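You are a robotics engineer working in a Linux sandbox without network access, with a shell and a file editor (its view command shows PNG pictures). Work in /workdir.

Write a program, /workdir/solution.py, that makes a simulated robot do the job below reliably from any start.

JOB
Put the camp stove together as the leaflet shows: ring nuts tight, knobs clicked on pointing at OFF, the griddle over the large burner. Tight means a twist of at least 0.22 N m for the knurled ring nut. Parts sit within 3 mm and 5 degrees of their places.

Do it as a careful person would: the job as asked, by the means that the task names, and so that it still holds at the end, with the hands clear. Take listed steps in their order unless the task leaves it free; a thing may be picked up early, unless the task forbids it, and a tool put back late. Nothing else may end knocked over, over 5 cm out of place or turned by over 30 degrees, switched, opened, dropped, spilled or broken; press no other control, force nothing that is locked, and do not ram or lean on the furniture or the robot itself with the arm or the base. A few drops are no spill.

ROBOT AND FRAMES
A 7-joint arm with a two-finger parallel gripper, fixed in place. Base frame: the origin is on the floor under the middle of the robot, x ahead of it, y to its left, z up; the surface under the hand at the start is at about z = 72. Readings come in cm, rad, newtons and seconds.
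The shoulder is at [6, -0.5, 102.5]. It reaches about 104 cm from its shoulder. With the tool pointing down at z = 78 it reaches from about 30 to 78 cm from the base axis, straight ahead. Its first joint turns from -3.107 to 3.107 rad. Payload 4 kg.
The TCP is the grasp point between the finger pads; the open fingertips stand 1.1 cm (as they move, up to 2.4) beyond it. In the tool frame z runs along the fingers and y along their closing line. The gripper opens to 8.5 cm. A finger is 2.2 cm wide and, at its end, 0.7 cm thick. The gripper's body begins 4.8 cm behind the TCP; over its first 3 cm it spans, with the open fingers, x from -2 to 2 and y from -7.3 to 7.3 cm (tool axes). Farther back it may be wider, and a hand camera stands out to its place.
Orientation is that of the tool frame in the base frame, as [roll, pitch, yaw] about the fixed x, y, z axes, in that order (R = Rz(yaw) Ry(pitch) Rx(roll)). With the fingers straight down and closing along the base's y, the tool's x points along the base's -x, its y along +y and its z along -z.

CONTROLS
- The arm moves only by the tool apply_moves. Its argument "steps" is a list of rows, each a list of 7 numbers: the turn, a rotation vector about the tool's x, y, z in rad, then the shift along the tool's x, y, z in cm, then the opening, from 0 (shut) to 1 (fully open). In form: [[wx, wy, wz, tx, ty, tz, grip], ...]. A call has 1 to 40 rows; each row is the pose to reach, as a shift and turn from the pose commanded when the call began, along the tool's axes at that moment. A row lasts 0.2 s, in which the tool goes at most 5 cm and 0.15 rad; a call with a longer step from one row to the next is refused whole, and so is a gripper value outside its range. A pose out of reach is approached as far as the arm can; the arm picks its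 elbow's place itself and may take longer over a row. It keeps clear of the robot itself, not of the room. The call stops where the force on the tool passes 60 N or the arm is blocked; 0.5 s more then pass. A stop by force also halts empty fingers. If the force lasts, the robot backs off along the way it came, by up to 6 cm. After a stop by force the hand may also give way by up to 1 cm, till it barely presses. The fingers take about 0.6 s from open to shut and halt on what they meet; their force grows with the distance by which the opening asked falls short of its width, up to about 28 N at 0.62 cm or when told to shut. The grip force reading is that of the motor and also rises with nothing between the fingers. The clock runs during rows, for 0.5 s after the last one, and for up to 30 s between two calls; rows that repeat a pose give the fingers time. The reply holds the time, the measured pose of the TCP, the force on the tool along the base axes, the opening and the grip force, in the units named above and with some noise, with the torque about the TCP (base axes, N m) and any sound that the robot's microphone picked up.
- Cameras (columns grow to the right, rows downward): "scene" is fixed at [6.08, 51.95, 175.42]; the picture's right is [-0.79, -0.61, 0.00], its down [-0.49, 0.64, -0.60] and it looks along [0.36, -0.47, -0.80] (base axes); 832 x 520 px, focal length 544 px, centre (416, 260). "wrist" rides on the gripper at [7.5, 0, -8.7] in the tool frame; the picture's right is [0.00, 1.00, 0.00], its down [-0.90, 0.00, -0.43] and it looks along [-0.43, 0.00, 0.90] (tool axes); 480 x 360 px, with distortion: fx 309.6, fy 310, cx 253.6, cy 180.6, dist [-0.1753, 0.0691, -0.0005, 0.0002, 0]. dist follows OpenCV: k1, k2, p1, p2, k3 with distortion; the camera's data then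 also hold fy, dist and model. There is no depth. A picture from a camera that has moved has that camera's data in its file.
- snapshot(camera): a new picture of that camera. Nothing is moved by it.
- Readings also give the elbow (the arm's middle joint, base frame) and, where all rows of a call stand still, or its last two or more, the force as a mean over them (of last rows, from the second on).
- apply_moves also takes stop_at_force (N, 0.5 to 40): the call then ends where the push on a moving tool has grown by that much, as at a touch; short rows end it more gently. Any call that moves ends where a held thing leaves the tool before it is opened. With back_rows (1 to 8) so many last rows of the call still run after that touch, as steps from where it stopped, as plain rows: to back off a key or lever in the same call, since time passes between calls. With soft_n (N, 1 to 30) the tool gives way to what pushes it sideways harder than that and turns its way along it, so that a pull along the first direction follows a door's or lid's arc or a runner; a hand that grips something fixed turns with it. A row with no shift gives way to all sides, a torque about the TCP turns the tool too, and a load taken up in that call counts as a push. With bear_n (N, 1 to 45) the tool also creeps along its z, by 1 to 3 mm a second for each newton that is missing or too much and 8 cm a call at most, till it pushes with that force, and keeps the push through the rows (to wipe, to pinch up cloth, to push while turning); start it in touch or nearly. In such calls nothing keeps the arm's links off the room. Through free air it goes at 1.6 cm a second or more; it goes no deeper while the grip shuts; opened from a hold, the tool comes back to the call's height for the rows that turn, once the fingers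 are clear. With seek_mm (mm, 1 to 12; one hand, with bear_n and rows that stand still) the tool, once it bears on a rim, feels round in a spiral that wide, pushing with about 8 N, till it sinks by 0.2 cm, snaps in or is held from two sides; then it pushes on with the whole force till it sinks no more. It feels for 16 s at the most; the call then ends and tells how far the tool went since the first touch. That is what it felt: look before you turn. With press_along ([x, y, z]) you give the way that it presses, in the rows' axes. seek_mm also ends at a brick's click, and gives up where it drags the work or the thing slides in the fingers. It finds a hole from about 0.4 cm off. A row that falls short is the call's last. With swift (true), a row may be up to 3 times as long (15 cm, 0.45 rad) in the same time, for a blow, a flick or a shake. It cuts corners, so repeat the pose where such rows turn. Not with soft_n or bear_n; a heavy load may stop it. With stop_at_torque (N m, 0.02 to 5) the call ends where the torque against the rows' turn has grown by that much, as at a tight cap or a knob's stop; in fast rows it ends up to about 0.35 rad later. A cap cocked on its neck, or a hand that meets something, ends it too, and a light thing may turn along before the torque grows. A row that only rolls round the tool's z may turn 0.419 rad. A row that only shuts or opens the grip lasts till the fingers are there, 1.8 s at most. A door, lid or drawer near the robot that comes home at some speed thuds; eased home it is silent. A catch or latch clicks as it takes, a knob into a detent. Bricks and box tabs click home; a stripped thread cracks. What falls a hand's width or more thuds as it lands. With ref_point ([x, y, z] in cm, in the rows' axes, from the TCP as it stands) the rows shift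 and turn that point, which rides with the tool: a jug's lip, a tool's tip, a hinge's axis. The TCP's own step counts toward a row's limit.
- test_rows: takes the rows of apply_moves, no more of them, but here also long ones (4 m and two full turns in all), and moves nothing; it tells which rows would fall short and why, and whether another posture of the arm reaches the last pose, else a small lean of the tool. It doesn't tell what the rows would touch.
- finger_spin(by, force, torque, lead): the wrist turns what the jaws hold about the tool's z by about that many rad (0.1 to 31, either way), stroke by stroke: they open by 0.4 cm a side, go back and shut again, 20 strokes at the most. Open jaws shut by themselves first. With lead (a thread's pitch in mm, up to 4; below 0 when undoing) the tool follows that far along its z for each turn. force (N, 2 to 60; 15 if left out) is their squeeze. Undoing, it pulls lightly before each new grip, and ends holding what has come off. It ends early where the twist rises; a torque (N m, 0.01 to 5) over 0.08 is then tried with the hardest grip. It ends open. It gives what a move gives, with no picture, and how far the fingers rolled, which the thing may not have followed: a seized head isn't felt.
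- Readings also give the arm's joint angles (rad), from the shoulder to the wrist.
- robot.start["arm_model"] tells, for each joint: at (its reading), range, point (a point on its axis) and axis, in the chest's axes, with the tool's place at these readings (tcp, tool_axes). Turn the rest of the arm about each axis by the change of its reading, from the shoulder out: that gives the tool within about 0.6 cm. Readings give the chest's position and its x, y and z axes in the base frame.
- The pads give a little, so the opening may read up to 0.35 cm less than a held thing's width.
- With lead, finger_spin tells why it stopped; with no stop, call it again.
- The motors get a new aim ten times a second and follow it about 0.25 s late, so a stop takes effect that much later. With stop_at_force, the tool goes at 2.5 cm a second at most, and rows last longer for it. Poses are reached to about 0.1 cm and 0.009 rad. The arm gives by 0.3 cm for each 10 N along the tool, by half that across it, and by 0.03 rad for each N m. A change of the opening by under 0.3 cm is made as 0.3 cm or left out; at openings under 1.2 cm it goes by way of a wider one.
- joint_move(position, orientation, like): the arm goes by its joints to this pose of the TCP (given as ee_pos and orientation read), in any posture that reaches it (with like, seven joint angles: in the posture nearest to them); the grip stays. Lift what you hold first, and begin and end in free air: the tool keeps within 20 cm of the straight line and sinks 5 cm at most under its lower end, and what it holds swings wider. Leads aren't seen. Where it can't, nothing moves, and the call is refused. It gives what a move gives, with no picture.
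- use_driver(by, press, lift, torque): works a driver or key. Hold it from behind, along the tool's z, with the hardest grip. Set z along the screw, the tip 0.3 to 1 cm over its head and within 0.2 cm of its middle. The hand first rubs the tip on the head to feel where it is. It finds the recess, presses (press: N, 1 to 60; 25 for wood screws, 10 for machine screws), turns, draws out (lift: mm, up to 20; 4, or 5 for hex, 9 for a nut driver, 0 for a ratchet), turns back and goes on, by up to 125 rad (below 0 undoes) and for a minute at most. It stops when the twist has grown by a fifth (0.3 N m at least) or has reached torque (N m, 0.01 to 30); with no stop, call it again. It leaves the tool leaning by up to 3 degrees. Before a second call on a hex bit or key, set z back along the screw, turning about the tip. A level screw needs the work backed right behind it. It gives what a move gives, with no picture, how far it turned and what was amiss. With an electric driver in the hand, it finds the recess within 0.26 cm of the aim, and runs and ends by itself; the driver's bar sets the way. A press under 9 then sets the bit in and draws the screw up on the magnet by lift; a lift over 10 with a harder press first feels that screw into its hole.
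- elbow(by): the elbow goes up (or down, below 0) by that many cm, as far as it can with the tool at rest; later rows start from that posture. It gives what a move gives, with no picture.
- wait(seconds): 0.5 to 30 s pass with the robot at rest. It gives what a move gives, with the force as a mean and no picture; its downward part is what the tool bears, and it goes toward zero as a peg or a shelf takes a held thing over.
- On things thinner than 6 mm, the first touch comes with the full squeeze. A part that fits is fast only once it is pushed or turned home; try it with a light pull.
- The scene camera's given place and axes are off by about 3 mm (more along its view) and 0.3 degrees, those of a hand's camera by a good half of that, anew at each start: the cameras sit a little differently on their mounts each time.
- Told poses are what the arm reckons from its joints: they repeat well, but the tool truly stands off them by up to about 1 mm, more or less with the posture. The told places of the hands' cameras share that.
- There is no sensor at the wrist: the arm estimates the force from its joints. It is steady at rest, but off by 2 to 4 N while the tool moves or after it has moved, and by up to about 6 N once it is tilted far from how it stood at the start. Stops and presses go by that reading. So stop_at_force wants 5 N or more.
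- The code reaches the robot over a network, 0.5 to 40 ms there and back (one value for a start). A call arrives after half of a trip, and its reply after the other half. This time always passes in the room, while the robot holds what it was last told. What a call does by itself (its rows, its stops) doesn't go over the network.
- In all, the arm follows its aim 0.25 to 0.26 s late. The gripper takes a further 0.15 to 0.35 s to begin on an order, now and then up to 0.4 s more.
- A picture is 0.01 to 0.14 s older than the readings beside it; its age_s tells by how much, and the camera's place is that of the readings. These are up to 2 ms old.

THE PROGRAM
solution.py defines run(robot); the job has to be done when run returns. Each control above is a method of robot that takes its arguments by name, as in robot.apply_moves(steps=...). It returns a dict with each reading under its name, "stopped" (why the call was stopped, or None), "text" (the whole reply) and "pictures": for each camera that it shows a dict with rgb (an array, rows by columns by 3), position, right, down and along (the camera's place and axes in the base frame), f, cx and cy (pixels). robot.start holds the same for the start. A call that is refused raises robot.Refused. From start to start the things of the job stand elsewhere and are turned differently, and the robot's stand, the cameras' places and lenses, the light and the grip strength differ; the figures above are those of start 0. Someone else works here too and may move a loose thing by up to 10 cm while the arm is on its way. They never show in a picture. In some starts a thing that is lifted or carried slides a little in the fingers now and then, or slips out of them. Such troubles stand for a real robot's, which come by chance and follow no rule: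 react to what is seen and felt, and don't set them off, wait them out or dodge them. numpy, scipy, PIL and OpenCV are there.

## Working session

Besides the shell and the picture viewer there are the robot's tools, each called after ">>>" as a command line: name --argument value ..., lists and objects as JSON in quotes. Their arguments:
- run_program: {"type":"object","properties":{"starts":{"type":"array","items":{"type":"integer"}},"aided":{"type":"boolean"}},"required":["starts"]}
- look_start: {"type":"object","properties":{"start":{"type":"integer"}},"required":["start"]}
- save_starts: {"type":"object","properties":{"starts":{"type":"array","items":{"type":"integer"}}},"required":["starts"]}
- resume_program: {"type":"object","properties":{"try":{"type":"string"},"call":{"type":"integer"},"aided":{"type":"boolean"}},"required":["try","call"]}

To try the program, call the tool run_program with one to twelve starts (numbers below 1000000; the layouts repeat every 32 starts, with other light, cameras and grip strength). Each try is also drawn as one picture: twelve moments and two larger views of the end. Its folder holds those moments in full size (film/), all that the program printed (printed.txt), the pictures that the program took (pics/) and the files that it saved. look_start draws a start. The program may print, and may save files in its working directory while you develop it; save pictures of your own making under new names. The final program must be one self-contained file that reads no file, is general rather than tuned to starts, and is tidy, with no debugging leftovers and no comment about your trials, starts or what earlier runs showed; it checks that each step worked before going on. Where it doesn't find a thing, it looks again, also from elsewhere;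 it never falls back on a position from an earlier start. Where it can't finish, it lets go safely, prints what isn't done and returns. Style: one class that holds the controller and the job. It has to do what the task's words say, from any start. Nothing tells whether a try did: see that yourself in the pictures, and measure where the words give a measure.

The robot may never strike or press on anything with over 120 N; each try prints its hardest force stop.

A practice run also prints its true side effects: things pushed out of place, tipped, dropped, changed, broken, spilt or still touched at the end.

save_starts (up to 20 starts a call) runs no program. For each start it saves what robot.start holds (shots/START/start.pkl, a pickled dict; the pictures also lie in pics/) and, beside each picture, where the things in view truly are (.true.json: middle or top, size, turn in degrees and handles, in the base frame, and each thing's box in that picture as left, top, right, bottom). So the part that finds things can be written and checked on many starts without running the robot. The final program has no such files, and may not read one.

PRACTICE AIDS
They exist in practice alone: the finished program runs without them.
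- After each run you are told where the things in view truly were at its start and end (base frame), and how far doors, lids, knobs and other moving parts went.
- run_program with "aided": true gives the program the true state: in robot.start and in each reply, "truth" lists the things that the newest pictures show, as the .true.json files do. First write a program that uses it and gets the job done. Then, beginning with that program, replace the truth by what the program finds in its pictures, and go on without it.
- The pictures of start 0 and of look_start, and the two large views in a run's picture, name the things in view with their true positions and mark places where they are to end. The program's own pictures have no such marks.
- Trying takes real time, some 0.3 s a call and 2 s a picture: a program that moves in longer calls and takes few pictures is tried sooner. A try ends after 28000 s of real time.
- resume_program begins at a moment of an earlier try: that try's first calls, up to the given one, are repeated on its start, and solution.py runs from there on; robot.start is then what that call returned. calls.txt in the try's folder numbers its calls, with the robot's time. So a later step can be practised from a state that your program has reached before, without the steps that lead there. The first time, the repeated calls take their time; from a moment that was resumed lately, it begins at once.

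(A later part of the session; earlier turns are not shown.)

```bash
cd /workdir; L(){ awk -v a=$2 -v b=$3 '{n=substr($0,2,4)+0} n>=a&&n<=b' runs/$1/log.txt | cut -c1-200; }; L 018_start36 314 320;  grep -A22 "STEP 16" runs/018_start51/log.txt | cut -c1-200; grep "shield r" runs/018_start36/log.txt | cut -c1-200
```

```text
[ 314  828.8]   seat m0.62 s1.00 [ 0.07  0.   -0.01] [-0.2 -0.1 -0. ] TRUE d[-0.06  0.03 -0.  ] tilt 0 yaw 45.0/0
[ 314  828.8] STEP 11 pan support
[ 314  828.8]   plan r87 az55 roll0.56 lean[ -0. -40.] room 1.68 cpu 0.2
[ 316  833.8]   confirm m0.64 s0.56 [0.18 0.1  0.  ] [0.  0.  0.2] TRUE d[0.04 0.03 0.  ] tilt 0 yaw -128.0/7
[ 316  833.8]   plan r87 az55 roll0.56 lean[ -0. -40.] room 1.86 cpu 0.2
[ 318  835.9] MISHAP in pick/confirm : the pan support is not where it was | ['m0.33 s0.14 [-0.13 -0.02  0.  ] [0. 0. 0.]']
[ 318  835.9]    last None F [-2.4, -0.1, 0.6] T [-0.07, -0.05, -0.2] w 2.4 miss [-0.02 -0.07  0.01] [0.1 0.1 0.3] q [0.578, 1.47, -1.148, 0.581, 0.787, 0.81, 0.583]
[1176 2257.9] STEP 16 short wind shield
[1180 2271.1]   shield r65 az9 roll-2.33 lean[12. -3.] m0.77 s0.80 [0.01 0.01 0.  ] [ 0.1 -0.  -0. ] [0.01 0.   0.  ] [ 0.  0. -0.] TRUE d[-0.24 -0.15 -0.01] tilt 2 yaw -90.0/-90
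[1180 2271.1]   plan r69 az9 roll-1.73 lean[-0. -0.] room 1.05 cpu 0.0
[1182 2273.2]   confirm m0.58 s0.88 [-0.    0.02  0.01] [0.  0.  0.7] TRUE d[-0.26 -0.15 -0.02] tilt 2 yaw -90.0/-90
[1182 2273.2]   plan r69 az9 roll-1.72 lean[-0. -0.] room 1.03 cpu 0.0
[1184 2275.1]   confirm m0.56 s0.87 [-0.01  0.    0.02] [ 0.   0.  -0.2] TRUE d[-0.26 -0.17 -0.04] tilt 2 yaw -90.0/-90
[1188 2281.4]   picked w 0.23 [0.58, 0.56] vs plan [0. 0. 0.] [0. 0. 0.] free [0. 0. 0.] [0. 0. 0.]
[1190 2286.7]   hold    w 0.23 TRUE d[ 0.08  0.04 -0.06] tilt 0 yaw 1.0/1
[1190 2286.7]   follow r55 az-4 roll0.09 lean[-0. -0.] m0.65 s0.74 [-0.1  -0.13 -0.  ] [ 0.   0.  -0.1]
[1192 2288.0]   hold    w 0.23 TRUE d[ 0.05  0.04 -0.07] tilt 0 yaw 1.0/1
[1194 2292.3]   press 12.0 gap 0.03 xy [-0.03 -0.01] no stop [-2.2, 1.3, 10.9]
[1201 2303.4]   shield r57 az-7 roll-0.93 lean[-0.  0.] m0.82 s0.76 [ 0.02 -0.13  0.01] [-1.4 -0.   0. ] [ 0.12 -0.1   0.01] [0. 0. 0.] TRUE d[-0.07  0.02 -0.02] tilt 0 yaw 1.0/1
[1201 2303.4]   seat m0.82 s0.76 [ 0.02 -0.13  0.01] [-1.4 -0.   0. ] TRUE d[ 0.05 -0.08 -0.  ] tilt 0 yaw 1.0/1
[1201 2303.4] STEP 17 long wind shield
[1205 2318.0]   shield r66 az0 roll-2.42 lean[ 7. -1.] m0.51 s0.67 [-0.02 -0.27  0.01] [-0.8  0.  -0. ] [-0.22 -0.    0.01] [ 0.  0. -0.] TRUE d[ 0.06 -0.07 -0.01] tilt 2 yaw -91.0/-90
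[1205 2318.0]   plan r72 az3 roll-1.62 lean[ 2. -0.] room 1.14 cpu 0.0
[1207 2320.5]   confirm m0.54 s0.72 [-0.02 -0.07  0.  ] [ 0.   0.  -0.3] TRUE d[ 0.13 -0.09 -0.01] tilt 2 yaw -91.0/-91
[1207 2320.5]   plan r72 az3 roll-1.63 lean[2. 0.] room 1.14 cpu 0.0
[1209 2322.5]   confirm m0.51 s0.70 [-0.01 -0.05  0.01] [ 0.   0.  -0.1] TRUE d[ 0.19 -0.1  -0.02] tilt 2 yaw -91.0/-91
[1213 2328.8]   picked w 0.23 [0.54, 0.51] vs plan [0. 0. 0.] [0. 0. 0.] free [0. 0. 0.] [0. 0. 0.]
[1215 2332.9]   hold    w 0.23 TRUE d[ 0.04 -0.07  0.01] tilt 0 yaw -89.0/-89
[1215 2332.9]   follow r63 az9 roll-1.72 lean[-0.  0.] m0.41 s0.66 [-0.04 -0.06 -0.  ] [ 0.  0. -0.]
[1217 2334.3]   hold    w 0.23 TRUE d[-0.04 -0.09  0.02] tilt 0 yaw -89.0/-89
[ 508 1174.4]   shield r67 az56 roll-2.37 lean[13. -3.] m0.81 s0.79 [ 0.02  0.03 -0.01] [0.  0.  0.7] [ 0.32 -0.07 -0.01] [0.  0.  0.7] TRUE d[-0.12 -0.01  0.01] tilt 2 yaw -45.0/-45
[ 529 1206.3]   shield r59 az66 roll1.71 lean[-0.  0.] m0.86 s0.77 [0.04 0.27 0.02] [1.5 0.  0.1] [-0.06  0.04  0.02] [0.  0.  0.1] TRUE d[ 0.07  0.04 -0.02] tilt 0 yaw 45.0/45
[ 533 1217.7]   shield r67 az43 roll-2.38 lean[ 6. -1.] m0.83 s0.78 [ 0.01 -0.    0.  ] [-0.  -0.   0.4] [0.41 0.2  0.  ] [0.  0.  0.4] TRUE d[-0.09 -0.07 -0.  ] tilt 2 yaw -45.0/-45
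[ 554 1251.4]   shield r60 az33 roll-0.85 lean[-0.  0.] m0.87 s0.78 [-0.02 -0.23  0.02] [-1.5  0.   0.1] [-0.02 -0.19  0.02] [0.  0.  0.1] TRUE d[-0.07  0.12 -0.02] tilt 0 yaw 45.0/45
[ 558 1265.7]   shield r68 az49 roll-2.24 lean[13. -3.] m0.85 s0.72 [ 0.23  0.02 -0.  ] [-0.1  0.   0.6] [ 0.43  0.23 -0.  ] [0.  0.  0.6] TRUE d[-0.26  0.05  0.  ] tilt 3 yaw -45.0/-45
[ 579 1306.1]   shield r57 az47 roll-2.43 lean[ 6. -1.] m0.87 s0.75 [ 0.03 -0.04  0.01] [-0.1  0.   0. ] [ 0.03 -0.03  0.01] [0. 0. 0.] TRUE d[-0.01  0.12 -0.01] tilt 0 yaw -45.0/-45
```

```bash
cd /workdir; ls; wc -l src/*; cat src/10_geometry.py src/25_hand.py
```

```text
pics
runs
shots
solution.py
src
start0
tmp
tools
   80 src/10_geometry.py
  128 src/20_outlines.py
   24 src/25_hand.py
  225 src/30_vision.py
   83 src/35_fixtures.py
  214 src/40_space.py
  118 src/45_steps.py
  647 src/50_job.py
 1519 total
"""Assembles the camp stove in the order of its leaflet.

Lengths are in cm and angles in rad. Poses are 4 x 4 matrices; a part's origin is the middle of its
underside. The stove's origin is the middle of its deck, x toward the small burner, y to the back.
"""
import contextlib
import itertools
import math
from types import SimpleNamespace

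import cv2
import numpy as np
from scipy import ndimage
from scipy.spatial.transform import Rotation

PI = math.pi
UP = np.array([0.0, 0.0, 1.0])
TABLE_Z = 72.0


# ------------------------------------------------------------------ poses

def shift(x=0.0, y=0.0, z=0.0):
    pose = np.eye(4)
    pose[:3, 3] = x, y, z
    return pose


def turn(x=0.0, y=0.0, z=0.0):
    pose = np.eye(4)
    pose[:3, :3] = cv2.Rodrigues(np.array([x, y, z], float))[0]
    return pose


def nudge(step):
    return shift(*step[:3]) @ turn(*step[3:])


def standing(x, y, z, yaw=0.0):
    return shift(x, y, z) @ turn(z=yaw)


def inverse(pose):
    return np.linalg.inv(pose)


def carry(pose, points):
    return points @ pose[:3, :3].T + pose[:3, 3]


def wrap(angle, period=2 * PI):
    return (angle + period / 2) % period - period / 2


def yaw_of(pose):
    return math.atan2(pose[1, 0] - pose[0, 1], pose[0, 0] + pose[1, 1])


def tilt_of(pose):
    return np.arccos(np.clip(pose[..., 2, 2], -1, 1))


def rotvec_of(pose):
    return Rotation.from_matrix(pose[:3, :3]).as_rotvec()


def apart(a, b):
    """Distance of two poses as seen from above."""
    return float(np.hypot(*(a[:2, 3] - b[:2, 3])))


def alike(a, b, distance, angle):
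    change = inverse(a) @ b
    return np.linalg.norm(change[:3, 3]) < distance and np.linalg.norm(rotvec_of(change)) < angle


def corners(x0, x1, y0, y1, z0, z1):
    return np.array([(x, y, z) for x in (x0, x1) for y in (y0, y1) for z in (z0, z1)], float)


# ------------------------------------------------------------------ the hand

FULL_OPENING = 8.5
CAMERA_IN_HAND = np.array([7.5, 0.0, -8.7])
CAMERA_SLANT = math.atan2(0.43, 0.90)


def fingertip(width):
    """How far the fingertips stand beyond the TCP at an opening."""
    return math.sqrt(5.5 ** 2 - ((width - 1.3) / 2) ** 2) - 3.09


def finger_hulls(width):
    """Convex pieces of both fingers, in the tool frame."""
    tip, gap = fingertip(width), width / 2
    pad = np.vstack([corners(-1.1, 1.1, gap, gap + 0.75, tip - 0.1, tip),
                     corners(-1.1, 1.1, gap, gap + 1.45, tip - 4.0, tip - 3.8)])
    knuckle = np.vstack([corners(-1.4, 1.4, gap + 0.3, gap + 1.7, tip - 4.0, tip - 3.8),
                         corners(-2.0, 2.0, gap + 0.1, gap + 3.0, tip - 6.2, tip - 5.0)])
    link = np.vstack([corners(-2.0, 2.0, gap + 0.1, gap + 3.0, tip - 6.2, tip - 5.0),
                      corners(-2.0, 2.0, 0.6, 6.3 + 0.12 * width, -7.8, -6.5)])
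    return [hull * (1, side, 1) for side in (-1, 1) for hull in (pad, knuckle, link)]
```

```bash
cd /workdir; cat src/20_outlines.py
```

```text
# ------------------------------------------------------------------ outlines
# An outline has one row for each edge point: its place, the edge's direction, and a direction
# that must face the camera for the point to be seen.

def circle(radius, z, side='all', at=(0.0, 0.0)):
    """A level circle, seen all round or only on its 'near' or its 'far' side."""
    count = int(np.clip(18 * radius, 16, 64))
    angle = np.arange(count) * 2 * PI / count
    out = np.c_[np.cos(angle), np.sin(angle), np.zeros(count)]
    facing = {'all': 0 * out + UP, 'near': out, 'far': -out}[side]
    return np.c_[out * radius + (*at, z), np.cross(UP, out), facing]


def line(start, end, facing=UP, spacing=0.5):
    start, end = np.array(start, float), np.array(end, float)
    length = np.linalg.norm(end - start)
    count = max(2, round(length / spacing))
    share = (np.arange(count)[:, None] + 1) / (count + 1)
    return np.c_[start + share * (end - start), np.tile([*(end - start) / length, *facing], (count, 1))]


def polygon(points, spacing=0.5):
    return np.vstack([line(a, b, UP, spacing) for a, b in zip(points, points[1:] + points[:1])])


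def rectangle(x0, x1, y0, y1, z, spacing=0.5):
    return polygon([(x0, y0, z), (x1, y0, z), (x1, y1, z), (x0, y1, z)], spacing)


def block_outline(half_x, half_y, bottom, top, spacing):
    """The silhouette of a block: top edges on the far sides, bottom edges on the near ones."""
    edges = []
    for out, reach, half in (((1, 0), half_x, half_y), ((-1, 0), half_x, half_y),
                             ((0, 1), half_y, half_x), ((0, -1), half_y, half_x)):
        out = np.array([*out, 0.0])
        along = np.cross(UP, out) * half
        for z, facing in ((top, -out), (bottom, out)):
            middle = out * reach + UP * z
            edges.append(line(middle - along, middle + along, facing, spacing))
    return np.vstack(edges)


def placed(pose, outline):
    axes = pose[:3, :3].T
    return np.c_[carry(pose, outline[:, :3]), outline[:, 3:6] @ axes, outline[:, 6:] @ axes]


def repeated(outline, times):
    return np.vstack([placed(turn(z=2 * PI * k / times), outline) for k in range(times)])


def shield_outline(length):
    half, corner = length / 2, 1.2
    edges = [line((corner - half, y, 10), (half - corner, y, 10)) for y in (-0.11, 0.11)]
    for x in (-half, half):
        for side in (-1, 1):
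            y = 0.11 * side
            edges.append(line((x, y, 2.5), (x, y, 10 - corner), (0, -side, 0)))
    return np.vstack(edges)


def kind_of(name, colour, radius, height, circles, patch, marks=None, symmetry=0):
    """Describes a round part.

    patch is the inner radius and the height of its coloured face; marks show its yaw, and repeat
    symmetry times in a turn.
    """
    rounds = np.vstack([circle(*c) for c in circles])
    marks = None if marks is None else repeated(marks, symmetry)
    return SimpleNamespace(
        name=name, family=name.split()[-1], colour=colour, radius=radius, height=height,
        patch=patch, face=circle((radius + patch[0]) / 2, patch[1])[:, :3], rounds=rounds,
        marks=marks, symmetry=symmetry, outline=rounds if marks is None else np.vstack([rounds, marks]))


def cup_kind(size, r):
    return kind_of(f'{size} burner cup', 'silver', r, 2.5,
                   [(r, 2.5), (r - 0.25, 2.5), (r - 0.43, 1.7, 'far')], (0.0, 2.3))


def ring_kind(size, r):
    return kind_of(f'{size} flame ring', 'brass', r, 1.5,
                   [(r, 1.5), (r - 0.66, 1.5), (r, 0.6, 'near')], (r - 0.7, 1.3))


def top_kind(size, r):
    return kind_of(f'{size} burner top', 'dark', r, 1.3, [(r, 1.17, 'far'), (r, 0.5, 'near')], (0.0, 0.9))


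def shield_kind(size, length):
    return SimpleNamespace(name=f'{size} wind shield', family='shield', radius=length / 2, height=10.0,
                           symmetry=2, outline=shield_outline(length))


BOWL = kind_of('drip bowl', 'silver', 4.4, 1.4, [(4.4, 1.4), (4.13, 1.4), (1.16, 0.28)], (1.2, 1.0))
NUT = kind_of('ring nut', 'brass', 1.7, 1.1, [(1.7, 1.1), (1.27, 1.1), (1.7, 0.0, 'near')], (1.05, 0.9))
CUPS = cup_kind('large', 2.6), cup_kind('small', 1.9)
RINGS = ring_kind('large', 2.6), ring_kind('small', 1.9)
TOPS = top_kind('large', 2.7), top_kind('small', 2.0)
SUPPORT = kind_of('pan support', 'dark', 5.2, 6.6,
                  [(5.2, 1.55, 'far'), (4.47, 1.55, 'near'), (5.2, 0.0, 'near'), (4.47, 0.0, 'far')],
                  (4.4, 0.8), rectangle(3.1, 5.15, -0.225, 0.225, 6.6, 0.25), 4)
KNOB = kind_of('knob', 'red', 1.6, 2.17, [(1.39, 2.04, 'far'), (1.6, 0.0, 'near')], (0.4, 1.1),
               polygon([(1.2, 0, 2.17), (-0.12, 0.4, 2.17), (-0.12, -0.4, 2.17)], 0.15), 1)
GRIDDLE = kind_of('griddle', 'dark', 5.7, 3.6, [(5.7, 1.0, 'far'), (5.7, 0.0, 'near')], (0.0, 0.5),
                  rectangle(4.98, 5.38, -1.1, 1.1, 3.6, 0.2), 2)
SHORT_SHIELD, LONG_SHIELD = shield_kind('short', 11.0), shield_kind('long', 25.0)
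CONTRASTS = {'brass': (1, 0, -1), 'red': (1, -1, 0), 'silver': (-1, 0, 1), 'dark': (-0.5, -0.5, 0)}
ROUND_KINDS = [BOWL, NUT, *CUPS, *RINGS, *TOPS, SUPPORT, KNOB, GRIDDLE]

DECK_Z = TABLE_Z + 5.0
POSTS = (-7.2, 1.5), (7.2, 1.5)
SPINDLES = (-4.0, -7.7), (4.0, -7.7)
STOVE_BODY = block_outline(14.95, 9.95, -4.9, -0.1, 1.0)
STOVE_POSTS = np.vstack([circle(0.6, 2.9, at=at) for at in POSTS])
STOVE_WASHERS = np.vstack([circle(0.7, 0.3, at=at) for at in SPINDLES])
STOVE_ARROWS = np.vstack([polygon([(x, -5.5, 0), (x + 0.35, -4.54, 0), (x - 0.35, -4.54, 0)], 0.2)
                          for x, _ in SPINDLES])

RACK_SLOTS = ((SHORT_SHIELD, shift(-7.35, -2.1, 1.0)), (SHORT_SHIELD, shift(7.35, -2.1, 1.0)),
              (LONG_SHIELD, shift(0.0, 2.1, 1.0)))
RACK_BLOCK = block_outline(14.1, 3.6, 0.0, 2.2, 1.0)
FULL_RACK = np.vstack([RACK_BLOCK, *(placed(slot, kind.outline) for kind, slot in RACK_SLOTS)])

LEAFLET_BOARD = shift(z=0.2) @ turn(x=math.radians(60.5))
LEAFLET = placed(LEAFLET_BOARD, rectangle(-20.8, 20.8, 0.0, 30.3, 0.0, 1.0))
```

```bash
cd /workdir; cat src/30_vision.py
```

```text
# ------------------------------------------------------------------ vision

def make_view(picture, mount):
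    """A picture with its camera; mount corrects the told place of the camera."""
    told = shift(*picture['position'])
    u, _, vt = np.linalg.svd(np.array([picture['right'], picture['down'], picture['along']], float).T)
    told[:3, :3] = u @ vt
    rgb = cv2.GaussianBlur(np.asarray(picture['rgb'], np.float32), (0, 0), 0.7)
    clear = np.zeros(rgb.shape[:2], np.float32)
    clear[3:-3, 3:-3] = 1
    return SimpleNamespace(
        rgb=rgb, tone=np.sqrt(rgb / rgb.mean()), clear=clear, fields={}, told=told, pose=told @ mount,
        focal=np.array([picture['f'], picture.get('fy', picture['f'])]),
        centre=np.array([picture['cx'], picture['cy']]) - 0.5, lens=picture.get('dist', (0.0,) * 5))


def project(view, points):
    local = (points - view.pose[:3, 3]) @ view.pose[:3, :3]
    depth = np.maximum(local[..., 2], 0.3 * np.hypot(local[..., 0], local[..., 1]) + 1e-6)
    x, y = local[..., 0] / depth, local[..., 1] / depth
    k1, k2, p1, p2, k3 = view.lens
    r2 = x * x + y * y
    gain = 1 + r2 * (k1 + r2 * (k2 + r2 * k3))
    return np.stack([x * gain + 2 * p1 * x * y + p2 * (r2 + 2 * x * x),
                     y * gain + 2 * p2 * x * y + p1 * (r2 + 2 * y * y)], -1) * view.focal + view.centre


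def sample(image, pixels, method=cv2.INTER_LINEAR):
    """Image values at the given pixels; zero outside the picture."""
    grid = np.ascontiguousarray(pixels if pixels.ndim == 3 else pixels[None], np.float32)
    return cv2.remap(image, grid, None, method).reshape(pixels.shape[:-1] + image.shape[2:])


def blank_out(view, points, grow=5):
    """Marks the part of a view that a convex body hides."""
    hull = cv2.convexHull(project(view, points).round().astype(np.int32))
    cv2.fillConvexPoly(view.clear, hull, 0)
    cv2.polylines(view.clear, [hull], True, 0, grow)


def level_grid(middle, half, cell, z):
    steps = np.arange(-half, half, cell)
    x, y = np.meshgrid(middle[0] + steps, middle[1] + steps)
    return np.stack([x, y, np.full_like(x, z)], -1)


def edge_field(tone, faint=0.012):
    """Edge directions as doubled angles, of nearly unit length wherever an edge is distinct."""
    dx, dy = (cv2.Sobel(tone, cv2.CV_32F, *order, scale=0.125) for order in ((1, 0), (0, 1)))
    xx, yy, xy = (dx * dx).mean(2), (dy * dy).mean(2), (dx * dy).mean(2)
    return np.dstack([xx - yy, 2 * xy]) / (xx + yy + faint ** 2)[..., None]


def image_edges(view, points, directions):
    """The pixels of edge points and the normals of the edges in the picture."""
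    pixels = project(view, points)
    along = project(view, points + 0.02 * directions) - pixels
    along /= np.linalg.norm(along, axis=-1, keepdims=True) + 1e-9
    return pixels, np.stack([along[..., 1], -along[..., 0]], -1)


def ranked(views, outline, poses, blur=1.0):
    """The poses, sorted by how well the outline agrees with the edges in the views."""
    poses = np.asarray(poses)
    axes = poses[:, :3, :3].transpose(0, 2, 1)
    points, directions, facing = (outline[:, k:k + 3] @ axes for k in (0, 3, 6))
    points += poses[:, None, :3, 3]
    score = np.zeros(len(poses))
    for view in views:
        if blur not in view.fields:
            view.fields[blur] = cv2.GaussianBlur(edge_field(view.tone) * view.clear[..., None], (0, 0), blur)
        pixels, normal = image_edges(view, points, directions)
        field = sample(view.fields[blur], pixels)
        nx, ny = normal[..., 0], normal[..., 1]
        seen = ((view.pose[:3, 3] - points) * facing).sum(-1) > 0
        score += ((field[..., 0] * (nx * nx - ny * ny) + field[..., 1] * 2 * nx * ny) * seen).sum(1)
    return poses[np.argsort(-score)]


def poses_around(pose, *spans):
    """A grid of poses; each span is (axis from 0 to 5, half width, step) in the pose's own axes."""
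    steps = [np.linspace(-half, half, 2 * round(half / step) + 1) for _, half, step in spans]
    grid = np.zeros((math.prod(map(len, steps)), 6))
    grid[:, [span[0] for span in spans]] = np.stack(np.meshgrid(*steps), -1).reshape(len(grid), -1)
    moves = np.tile(np.eye(4), (len(grid), 1, 1))
    moves[:, :3, :3] = Rotation.from_rotvec(grid[:, 3:]).as_matrix()
    moves[:, :3, 3] = grid[:, :3]
    return pose @ moves


def match_edges(view, outline, reach):
    """For the visible points of a placed outline: how far off the picture's edge is, in pixels."""
    points = outline[:, :3]
    pixels, normal = image_edges(view, points, outline[:, 3:6])
    facing = ((view.pose[:3, 3] - points) * outline[:, 6:]).sum(1) > 0
    seen = facing & (sample(view.clear, pixels) > 0.99)
    if not seen.any():
        return None
    points, pixels, normal = points[seen], pixels[seen], normal[seen]
    offsets = np.arange(-reach - 0.75, reach + 0.76, 0.25)
    across = pixels[:, None] + offsets[:, None] * normal[:, None]
    along = (normal[:, ::-1] * (1, -1))[:, None]
    strips = [sample(view.tone, across + k * along, cv2.INTER_CUBIC) for k in (-1, 0, 1)]
    profile = sum(strips) / 3
    slope = np.sqrt(((profile[:, 4:] - profile[:, :-4]) ** 2).mean(2))
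    askew = ((strips[2] - strips[0])[:, 3:-3] ** 2).mean(2)
    left, middle, right, offsets = slope[:, :-2], slope[:, 1:-1], slope[:, 2:], offsets[3:-3]
    peaks = np.where((middle >= left) & (middle > right), middle * np.exp(-(offsets / reach) ** 2), 0)
    pick = np.arange(len(points)), peaks.argmax(1)
    left, middle, right = left[pick], middle[pick], right[pick]
    gap = offsets[pick[1]] + 0.125 * np.clip((left - right) / np.minimum(left - 2 * middle + right, -1e-9), -1, 1)
    pull = np.stack([((project(view, points + 0.01 * axis) - pixels) * normal).sum(1) / 0.01
                     for axis in np.eye(3)], 1)
    return SimpleNamespace(points=points, gap=gap, pull=pull, facing=facing.sum(),
                           trust=(peaks[pick] > 0) * middle ** 2 / (middle ** 2 + askew[pick] + 0.012 ** 2))


def leverage(match, frame):
    """How the matched points move across their edges when they are nudged along a frame's axes."""
    axes = frame[:3, :3]
    return np.c_[match.pull @ axes, np.cross(match.points - frame[:3, 3], match.pull) @ axes]


def fit(views, outline, pose, spread, reach=3.0, mount_spread=(0,) * 6):
    """Fits an outline to the edges in the views.

    spread gives the doubt about the pose along and about its own axes; mount_spread frees the
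    camera's mount in the same way. Returns the pose, the share of the visible outline that lies
    on edges (match), the share of the outline that is visible (seen) and the mount's correction.
    """
    spread = np.array([*spread, *mount_spread], float)
    total, mount = np.zeros(12), np.eye(4)
    views = [SimpleNamespace(**vars(view)) for view in views]
    for width in (reach, reach, (reach + 1.5) / 2, 1.5, 1.5, 1.5, 1.5):
        edges = placed(pose, outline)
        found = [(view, match) for view in views for match in [match_edges(view, edges, width)] if match]
        if not found:
            return SimpleNamespace(pose=pose, match=0.0, seen=0.0, mount=mount)
        rows = np.vstack([np.c_[leverage(match, pose), -leverage(match, view.pose)] for view, match in found])
        rows *= spread
        gap, trust = (np.concatenate([getattr(match, key) for _, match in found]) for key in ('gap', 'trust'))
        step = np.zeros(12)
        for _ in range(3):
            weight = trust / (1 + ((gap - rows @ step) / (0.35 * width)) ** 2)
            step = np.linalg.solve((rows.T * weight) @ rows + np.eye(12), (rows.T * weight) @ gap - total)
        total += step
        pose, remount = pose @ nudge(step[:6] * spread[:6]), nudge(step[6:] * spread[6:])
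        mount = mount @ remount
        for view in views:
            view.pose = view.pose @ remount
    return SimpleNamespace(pose=pose, match=float(np.mean(trust / (1 + (gap / 0.9) ** 4))), mount=mount,
                           seen=len(gap) / sum(match.facing for _, match in found))


def colours_at(view, points):
    pixels = project(view, points)
    return sample(view.rgb, pixels)[sample(view.clear, pixels) > 0.99] + 1


def looks_like(view, kind, pose):
    """Whether a part at the pose has its kind's colour, and plain table round it."""
    face = colours_at(view, carry(pose, kind.face))
    rim = placed(pose, circle(kind.radius + 1.5, 0.0, 'far'))
    behind = ((view.pose[:3, 3] - rim[:, :3]) * rim[:, 6:]).sum(1) > 0
    around = colours_at(view, rim[:, :3] + behind[:, None] * UP * kind.patch[1])
    if min(len(face), len(around)) < 6:
        return False
    pale = around[around.sum(1) >= np.median(around.sum(1))]
    table = np.median(pale, axis=0)
    if np.mean(np.abs(np.log(pale / table)).max(1) < 0.12) < 0.6 or not table[0] > 1.02 * table[2]:
        return False
    red, green, blue = np.median(face, axis=0) / table
    if green < 0.65 * red:
        return kind.colour == 'red'
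    if blue < 0.75 * red:
        return kind.colour == 'brass'
    return blue > red and {'dark': green < 0.8, 'silver': green > 0.66}.get(kind.colour, False)


def colour_peaks(view, kind, middle, half, cell):
    """Places on the table where a patch of the kind's size and colour stands out."""
    inner, height = kind.patch
    grid = level_grid(middle, half, cell, TABLE_Z + height)
    pixels = project(view, grid)
    clear = (sample(view.clear, pixels) > 0.99).astype(np.float32)
    channel = np.log(sample(view.rgb, pixels) + 8) @ np.float32(CONTRASTS[kind.colour]) * clear
    size = math.ceil((kind.radius + 1.5) / cell)
    radius = np.hypot(*np.mgrid[-size:size + 1, -size:size + 1]) * cell
    face = (radius >= inner) & (radius <= kind.radius)
    around = ~face & (np.abs(radius - kind.radius) > 0.4) & (radius < kind.radius + 1.5)
    cover, means = 1.0, []
    for zone in (face, around):
        zone = np.float32(zone / zone.sum())
        share = cv2.filter2D(clear, -1, zone)
        means.append(cv2.filter2D(channel, -1, zone) / (share + 1e-6))
        cover = np.minimum(cover, share)
    score = (means[0] - means[1]) * (cover > 0.45)
    peaks = (score == ndimage.maximum_filter(score, size)) & (score > 0.05)
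    return grid[peaks][np.argsort(-score[peaks])[:14], :2]


def refine_part(views, kind, pose, slack=0.9):
    """Fits a part that stands upright near the pose, and finds its yaw if it has one."""
    pose = ranked(views, kind.rounds, poses_around(pose, (0, slack, 0.15), (1, slack, 0.15)))[0]
    found = fit(views, kind.rounds, pose, (1, 1, 0, 0, 0, 0), 2.0)
    if kind.symmetry and found.match > 0.4:
        pose = ranked(views, kind.marks, poses_around(found.pose, (5, PI / kind.symmetry, 0.03)))[0]
        found.pose = fit(views, kind.outline, pose, (1, 1, 0, 0, 0, 0.3), 2.0).pose
    return found


def spot_parts(view, kinds):
    """The round parts that may be standing on the table in a view; a place may get several kinds."""
    eye, gaze = view.pose[:3, 3], view.pose[:3, 2]
    distance = (eye[2] - TABLE_Z) / max(-gaze[2], 0.5)
    parts = []
    for kind in kinds:
        for x, y in colour_peaks(view, kind, eye + gaze * distance, min(distance, 60.0), 0.3):
            if looks_like(view, kind, shift(x, y, TABLE_Z)):
                found = refine_part([view], kind, shift(x, y, TABLE_Z))
                if found.match > 0.45 and found.seen > 0.7 and looks_like(view, kind, found.pose):
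                    parts.append(SimpleNamespace(kind=kind, pose=found.pose, match=found.match, seen=found.seen))
    return parts
```

```bash
cd /workdir; cat src/35_fixtures.py src/40_space.py
```

```text
def make_mosaic(views, z=TABLE_Z + 3, cell=0.5):
    """The logarithm of the colours round the robot as seen from above, the steepest view counting most."""
    grid = level_grid((36.0, 0.0), 100.0, cell, z)
    total, weights = 0.0, 0.0
    for view in views:
        pixels, rays = project(view, grid), view.pose[:3, 3] - grid
        weight = (sample(view.clear, pixels) > 0.99) * (rays[..., 2] / np.linalg.norm(rays, axis=2)) ** 8
        total, weights = total + np.log(sample(view.rgb, pixels) + 8) * weight[..., None], weights + weight
    colour = np.float32(total / (weights[..., None] + 1e-12))
    green, known = colour @ np.float32([-2, 1, 1]), weights > 0
    return SimpleNamespace(grid=grid, cell=cell, colour=colour, known=known, green=green - np.median(green[known]))


def box_distance(points, pose, half):
    """Signed distance of points from a box about a pose; with two half sizes, as seen from above."""
    beyond = np.abs(carry(inverse(pose), points)[..., :len(half)]) - half
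    return np.linalg.norm(np.maximum(beyond, 0), axis=-1) + np.minimum(beyond.max(-1), 0)


def find_patch(mosaic, channel, half):
    """The pose on the table, good to half a turn, of the rectangle that stands out most in a channel."""
    offsets = level_grid((0, 0), math.ceil(np.hypot(*half) + 4), mosaic.cell, 0.0)
    best = -np.inf, None
    for yaw in np.arange(0, PI, PI / 24):
        distance = box_distance(offsets, turn(z=yaw), half)
        patch, around = distance < 0, (distance > 0.5) & (distance < 4)
        kernel = np.float32(patch / patch.sum() - 0.6 * around / around.sum())
        score = cv2.filter2D(np.float32(channel * mosaic.known), -1, kernel, borderType=cv2.BORDER_CONSTANT)
        if score.max() > best[0]:
            best = score.max(), standing(*mosaic.grid.reshape(-1, 3)[score.argmax(), :2], TABLE_Z, yaw)
    return best[1]


def find_table(mosaic, stove):
    """The table's convex outline, from the colour that surrounds the stove, and that colour's greenness."""
    distance = box_distance(mosaic.grid, stove, (15, 10))
    around = mosaic.known & (distance > 3) & (distance < 14)
    light = mosaic.colour.mean(2)
    around &= light > np.median(light[around])
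    offset = mosaic.colour - np.median(mosaic.colour[around], axis=0)
    alike = mosaic.known & (np.ptp(offset, axis=2) < 0.08) & (np.abs(offset[..., 1]) < 0.35)
    labels, _ = ndimage.label(ndimage.binary_opening(alike, iterations=3))
    touching = np.bincount(labels[around], minlength=labels.max() + 1) > 40
    touching[0] = False
    hull = cv2.convexHull(np.float32(mosaic.grid[touching[labels], :2]))
    return hull, float(np.median(mosaic.green[around]))


def inside(hull, points):
    """How far points lie inside a convex outline."""
    corner = hull[:, 0].astype(float)
    side = np.roll(corner, -1, axis=0) - corner
    inward = side[:, ::-1] * (-1, 1) / np.linalg.norm(side, axis=1, keepdims=True)
    return (points[..., :2] @ inward.T - (corner * inward).sum(1)).min(-1)


def lock_on(views, outline, guesses, slack, slack_yaw):
    """Fits a big standing thing that lies within the slack of one of the guessed poses."""
    coarse = (0, slack[0], 0.7), (1, slack[1], 0.5), (5, slack_yaw, 0.035)
    fine = (0, 0.6, 0.3), (1, 0.4, 0.2), (5, 0.03, 0.015)
    results = []
    for guess in guesses:
        tried = []
        for pose in ranked(views, outline[::max(1, len(outline) // 110)], poses_around(guess, *coarse), 2.0)[:300]:
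            if len(tried) < 4 and all(apart(pose, other) > 1.2 for other in tried):
                tried.append(pose)
                pose = ranked(views, outline, poses_around(pose, *fine))[0]
                results.append(fit(views, outline, pose, (1, 1, 0, 0, 0, 0.1)))
    return max(results, key=lambda found: found.match * math.sqrt(found.seen))


def both_ways(pose):
    return [pose, pose @ turn(z=PI)]


def facing_views(views, pose, count=3):
    """The views that have the pose nearest to their middle."""
    def off_centre(view):
        ray = pose[:3, 3] - view.pose[:3, 3]
        return -(ray @ view.pose[:3, 2]) / np.linalg.norm(ray)
    return sorted(views, key=off_centre)[:count]


# ------------------------------------------------------------------ reach and paths

SHOULDER = np.array([6.0, 0.0, 102.5])
UPPER_ARM, FOREARM, WRIST_TO_TCP = 42.08, 31.43, 30.95
LONGEST_SPAN, MOST_BEND, MOST_ROLL = 72.3, 1.95, 2.45


def tool_pose(yaw, pitch=0.0, lean=0.0):
    """Fingers down, the camera's side toward yaw; pitch swings the tips to that side, lean across it."""
    return turn(z=yaw) @ turn(y=-pitch) @ turn(x=PI + lean)


def camera_pose(distance, slant, bearing, spin=0.0):
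    """The tool pose whose camera looks at the origin, slanted toward a bearing and spun about its gaze."""
    eye = turn(z=bearing) @ turn(y=slant) @ turn(z=spin) @ shift(z=distance)
    return eye @ tool_pose(0.0, CAMERA_SLANT) @ shift(*-CAMERA_IN_HAND)


def azimuth_of(points):
    return np.arctan2(points[..., 1] - SHOULDER[1], points[..., 0] - SHOULDER[0])


def around_arm(radius, azimuth, z):
    return np.array([SHOULDER[0] + radius * math.cos(azimuth), SHOULDER[1] + radius * math.sin(azimuth), z])


def wrist_of(poses):
    """The wrist's place relative to the shoulder."""
    return poses[..., :3, 3] - WRIST_TO_TCP * poses[..., :3, 2] - SHOULDER


def roll_of(poses):
    """The tool's yaw relative to the direction in which the arm reaches out."""
    yaw = np.arctan2(poses[..., 1, 0] + poses[..., 0, 1], poses[..., 0, 0] - poses[..., 1, 1])
    return wrap(yaw - azimuth_of(poses[..., :3, 3]))


def reach_margin(poses):
    """Roughly how many cm the tool poses lie inside the arm's reach."""
    wrist = wrist_of(poses)
    span, outward = np.linalg.norm(wrist, axis=-1), np.hypot(wrist[..., 0], wrist[..., 1])
    fold = np.clip((FOREARM ** 2 + span ** 2 - UPPER_ARM ** 2) / (2 * FOREARM * span), -1, 1)
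    rise = np.arctan2(wrist[..., 2], outward) - np.arccos(fold)
    axis = poses[..., :3, 2]
    ahead = (wrist[..., :2] * axis[..., :2]).sum(-1) / outward
    aside = np.abs(wrist[..., 0] * axis[..., 1] - wrist[..., 1] * axis[..., 0]) / outward
    along = np.cos(rise) * ahead + np.sin(rise) * axis[..., 2]
    inward = np.sin(rise) * ahead - np.cos(rise) * axis[..., 2]
    return np.min([LONGEST_SPAN - span, span - 25.0, outward - 14.0,
                   20 * (MOST_BEND - np.arccos(np.clip(along, -1, 1))),
                   20 * (inward + 0.05 - np.minimum(1.5 * aside, 0.3)),
                   10 * (MOST_ROLL - np.abs(roll_of(poses)))], axis=0)


def within_reach(poses):
    """The poses, drawn in toward the arm where they lie too far out."""
    poses, wrist = np.array(poses), wrist_of(poses)
    outward = np.hypot(wrist[..., 0], wrist[..., 1])
    excess = np.maximum(outward - np.sqrt(np.maximum(LONGEST_SPAN ** 2 - wrist[..., 2] ** 2, 0)), 0)
    poses[..., :2, 3] -= wrist[..., :2] * (excess / outward)[..., None]
    return poses


def to_polar(pose):
    """Radius, azimuth, height and roll of a tool pose, and its lean about two axes."""
    place, roll = pose[:3, 3], roll_of(pose)
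    lean = rotvec_of(turn(z=-roll - azimuth_of(place)) @ pose @ turn(x=PI))
    return np.array([np.hypot(*(place - SHOULDER)[:2]), azimuth_of(place), place[2], roll, *lean[:2]])


def swing(start, end):
    """The path between two polar poses, as a function of shares from 0 to 1."""
    def path(shares):
        return within_reach(np.array([
            standing(*around_arm(radius, azimuth, z), azimuth + roll) @ turn(lean_x, lean_y) @ turn(x=PI)
            for radius, azimuth, z, roll, lean_x, lean_y in start + np.outer(shares, end - start)]))
    return path


def straight(start, end):
    """The straight path between two poses, as a function of shares from 0 to 1."""
    move = inverse(start) @ end
    step = np.r_[move[:3, 3], rotvec_of(move)]
    return lambda shares: np.array([start @ nudge(share * step) for share in shares])


def paced(path, stride):
    """Poses along a path, one for each row of a move, with a gentle start and stop."""
    shares = np.linspace(0, 1, 41)
    poses = path(shares)
    moves = inverse(poses[:-1]) @ poses[1:]
    rows = np.maximum(np.linalg.norm(moves[:, :3, 3], axis=1) / stride,
                      Rotation.from_matrix(moves[:, :3, :3]).magnitude() / 0.135)
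    rows = np.r_[0, np.cumsum(rows + 1e-9)]
    speeds = np.zeros(0)
    while speeds.sum() < rows[-1]:
        count = np.arange(len(speeds) + 1) + 1
        speeds = np.minimum(np.minimum(count, count[::-1]) / 3, 1)
    return path(np.interp(np.cumsum(speeds) / speeds.sum() * rows[-1], rows, shares))


# ------------------------------------------------------------------ clearance
# Obstacles are boxes and tubes; the hand and what it holds are sets of spheres.

def box(pose, half_x, half_y, bottom, top):
    return SimpleNamespace(pose=pose @ shift(z=(bottom + top) / 2), half=(half_x, half_y, (top - bottom) / 2))


def tube(pose, outer, top, inner=None):
    """An upright tube; without an inner radius it is solid."""
    middle = 0.0 if inner is None else (inner + outer) / 2
    return SimpleNamespace(pose=pose @ shift(z=top / 2), middle=middle, half=(outer - middle, top / 2))


def solids_of(kind, pose):
    if kind.family == 'shield':
        return [box(pose, kind.radius, 0.4, 0.0, kind.height)]
    if kind is BOWL:
        return [tube(pose, kind.radius, kind.height, 3.7), tube(pose, 3.8, 0.3)]
    if kind is SUPPORT:
        prongs = [box(pose @ turn(z=k * PI / 2) @ shift(4.15), 1.05, 0.25, 0.0, kind.height) for k in range(4)]
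        return [tube(pose, kind.radius, 1.55, 4.45), *prongs]
    if kind is GRIDDLE:
        ears = [box(pose @ shift(x), 0.3, 1.6, 0.0, kind.height) for x in (-5.2, 5.2)]
        return [tube(pose, kind.radius, 1.1), *ears]
    return [tube(pose, kind.radius, kind.height)]


def deck_solids(stove):
    """The shield channels and the spindles."""
    return [box(stove @ shift(y=8.7), 13.1, 0.7, 0.0, 1.8),
            *(box(stove @ shift(x, 1.9), 0.7, 6.1, 0.0, 1.8) for x in (-14.0, 14.0)),
            *(tube(stove @ shift(*at), 0.7, 1.4) for at in SPINDLES)]


def near(solids, pose):
    """The solids that a hand working at the pose could touch."""
    return [solid for solid in solids if apart(solid.pose, pose) < 30 + max(solid.half)]


def overlap(part, other):
    return apart(part.pose, other.pose) < 0.7 * (part.kind.radius + other.kind.radius)


def hand_spheres(width):
    """Rows of x, y, z and radius in the tool frame."""
    tip, gap = fingertip(width), width / 2
    half = []
    for depth in (0.4, 1.1, 1.9, 2.7, 3.5):
        radius = 0.38 + 0.09 * depth
        half += [(side * (1.1 - radius), gap + radius, tip - depth, radius) for side in (-1, 0, 1)]
    fold = 0.8 - 0.094 * width
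    knuckle = np.array([gap + 2.1, tip - 6.0])
    crank = np.array([2.7 + 3.15 * math.cos(fold), -9.2 + 3.15 * math.sin(fold)])
    for x in (-0.6, 0.6):
        half += [(x, gap + 1.3, tip - 4.6, 1.0), (x, *knuckle, 1.35), (x, 1.6, -6.4, 1.5)]
    half += [(0, *crank, 1.6), (0, *(knuckle + crank) / 2, 1.7), (0, 3.6, -6.4, 1.9),
             (0, 2.4, -8.6, 2.2), (0, 0.6, -11.0, 3.4), (5.7, 2.3, -16.3, 3.8),
             *((x, y, -8.8, 0.55) for x, y in ((-4.85, 0.4), (-4.85, 1.15), (-4.0, 1.15), (-3.1, 1.15))),
             *((-4.3, 0.6, z, 1.2) for z in (-9.7, -11.0, -12.3, -13.6))]
    middle = [(8.3, 0, -10.0, 2.8), (0, 0, -14.0, 4.2), *((0, 0, z, 4.9) for z in (-18, -21.5, -25, -28.5, -32))]
    return np.vstack([half, np.array(half) * (1, -1, 1, 1), middle])


def underside_spheres(kind, pose):
    """Spheres over the underside of a part at a pose."""
    if kind.family == 'shield':
        points = np.outer(np.linspace(0.2 - kind.radius, kind.radius - 0.2, 17), (1, 0, 0))
    else:
        points = np.vstack([circle(kind.radius - 0.2, 0.0)[::3, :3], circle(kind.radius / 2, 0.0)[::4, :3], 0 * UP])
    return np.c_[carry(pose, points + 0.2 * UP), np.full(len(points), 0.2)]


def clearance(poses, spheres, solids):
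    """For each tool pose, the least distance of the spheres from the solids, up to 5 cm."""
    points = spheres[:, :3] @ np.swapaxes(poses[..., :3, :3], -1, -2) + poses[..., None, :3, 3]
    least = np.full(poses.shape[:-2], 5.0)
    for solid in solids:
        local = np.abs(carry(inverse(solid.pose), points))
        if len(solid.half) == 2:
            local = np.stack([np.abs(np.hypot(local[..., 0], local[..., 1]) - solid.middle), local[..., 2]], -1)
        beyond = local - solid.half
        distance = np.linalg.norm(np.maximum(beyond, 0), axis=-1) + np.minimum(beyond.max(-1), 0)
        least = np.minimum(least, (distance - spheres[:, 3]).min(-1))
    return least


def backed(poses, distances):
    """Each tool pose drawn back along its own axis by each of the distances."""
    return within_reach(poses[..., None, :, :] @ np.array([shift(z=-d) for d in distances]))


def lifted(poses, heights):
    """Each tool pose raised by each of the heights."""
    return within_reach(np.array([shift(z=h) for h in heights]) @ poses[..., None, :, :])


def lowest(poses, spheres):
    """For each tool pose, the height of the spheres' lowest point."""
    return (poses[..., 2, :3] @ spheres[:, :3].T - spheres[:, 3]).min(-1) + poses[..., 2, 3]


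def pose_costs(poses, opening, solids, floor):
    """How awkward it is to reach, and to leave, each tool pose; infinite where it can't be done."""
    margin, hand = reach_margin(poses), hand_spheres(opening)
    costs = np.full(len(poses), np.inf)
    usable = (margin >= 0) & (lowest(poses, hand) > floor)
    if usable.any():
        ways = np.concatenate([backed(poses[usable], (0, 1.5, 3.5, 6, 9)), lifted(poses[usable], (3, 7, 11))], 1)
        room = clearance(ways, hand, solids).min(1)
        costs[usable] = np.where(room > 0.25, 3 * np.maximum(1.6 - room, 0) ** 2, np.inf)
    return costs + 0.05 * np.maximum(3 - margin, 0) ** 2 + 0.05 * roll_of(poses) ** 2
```

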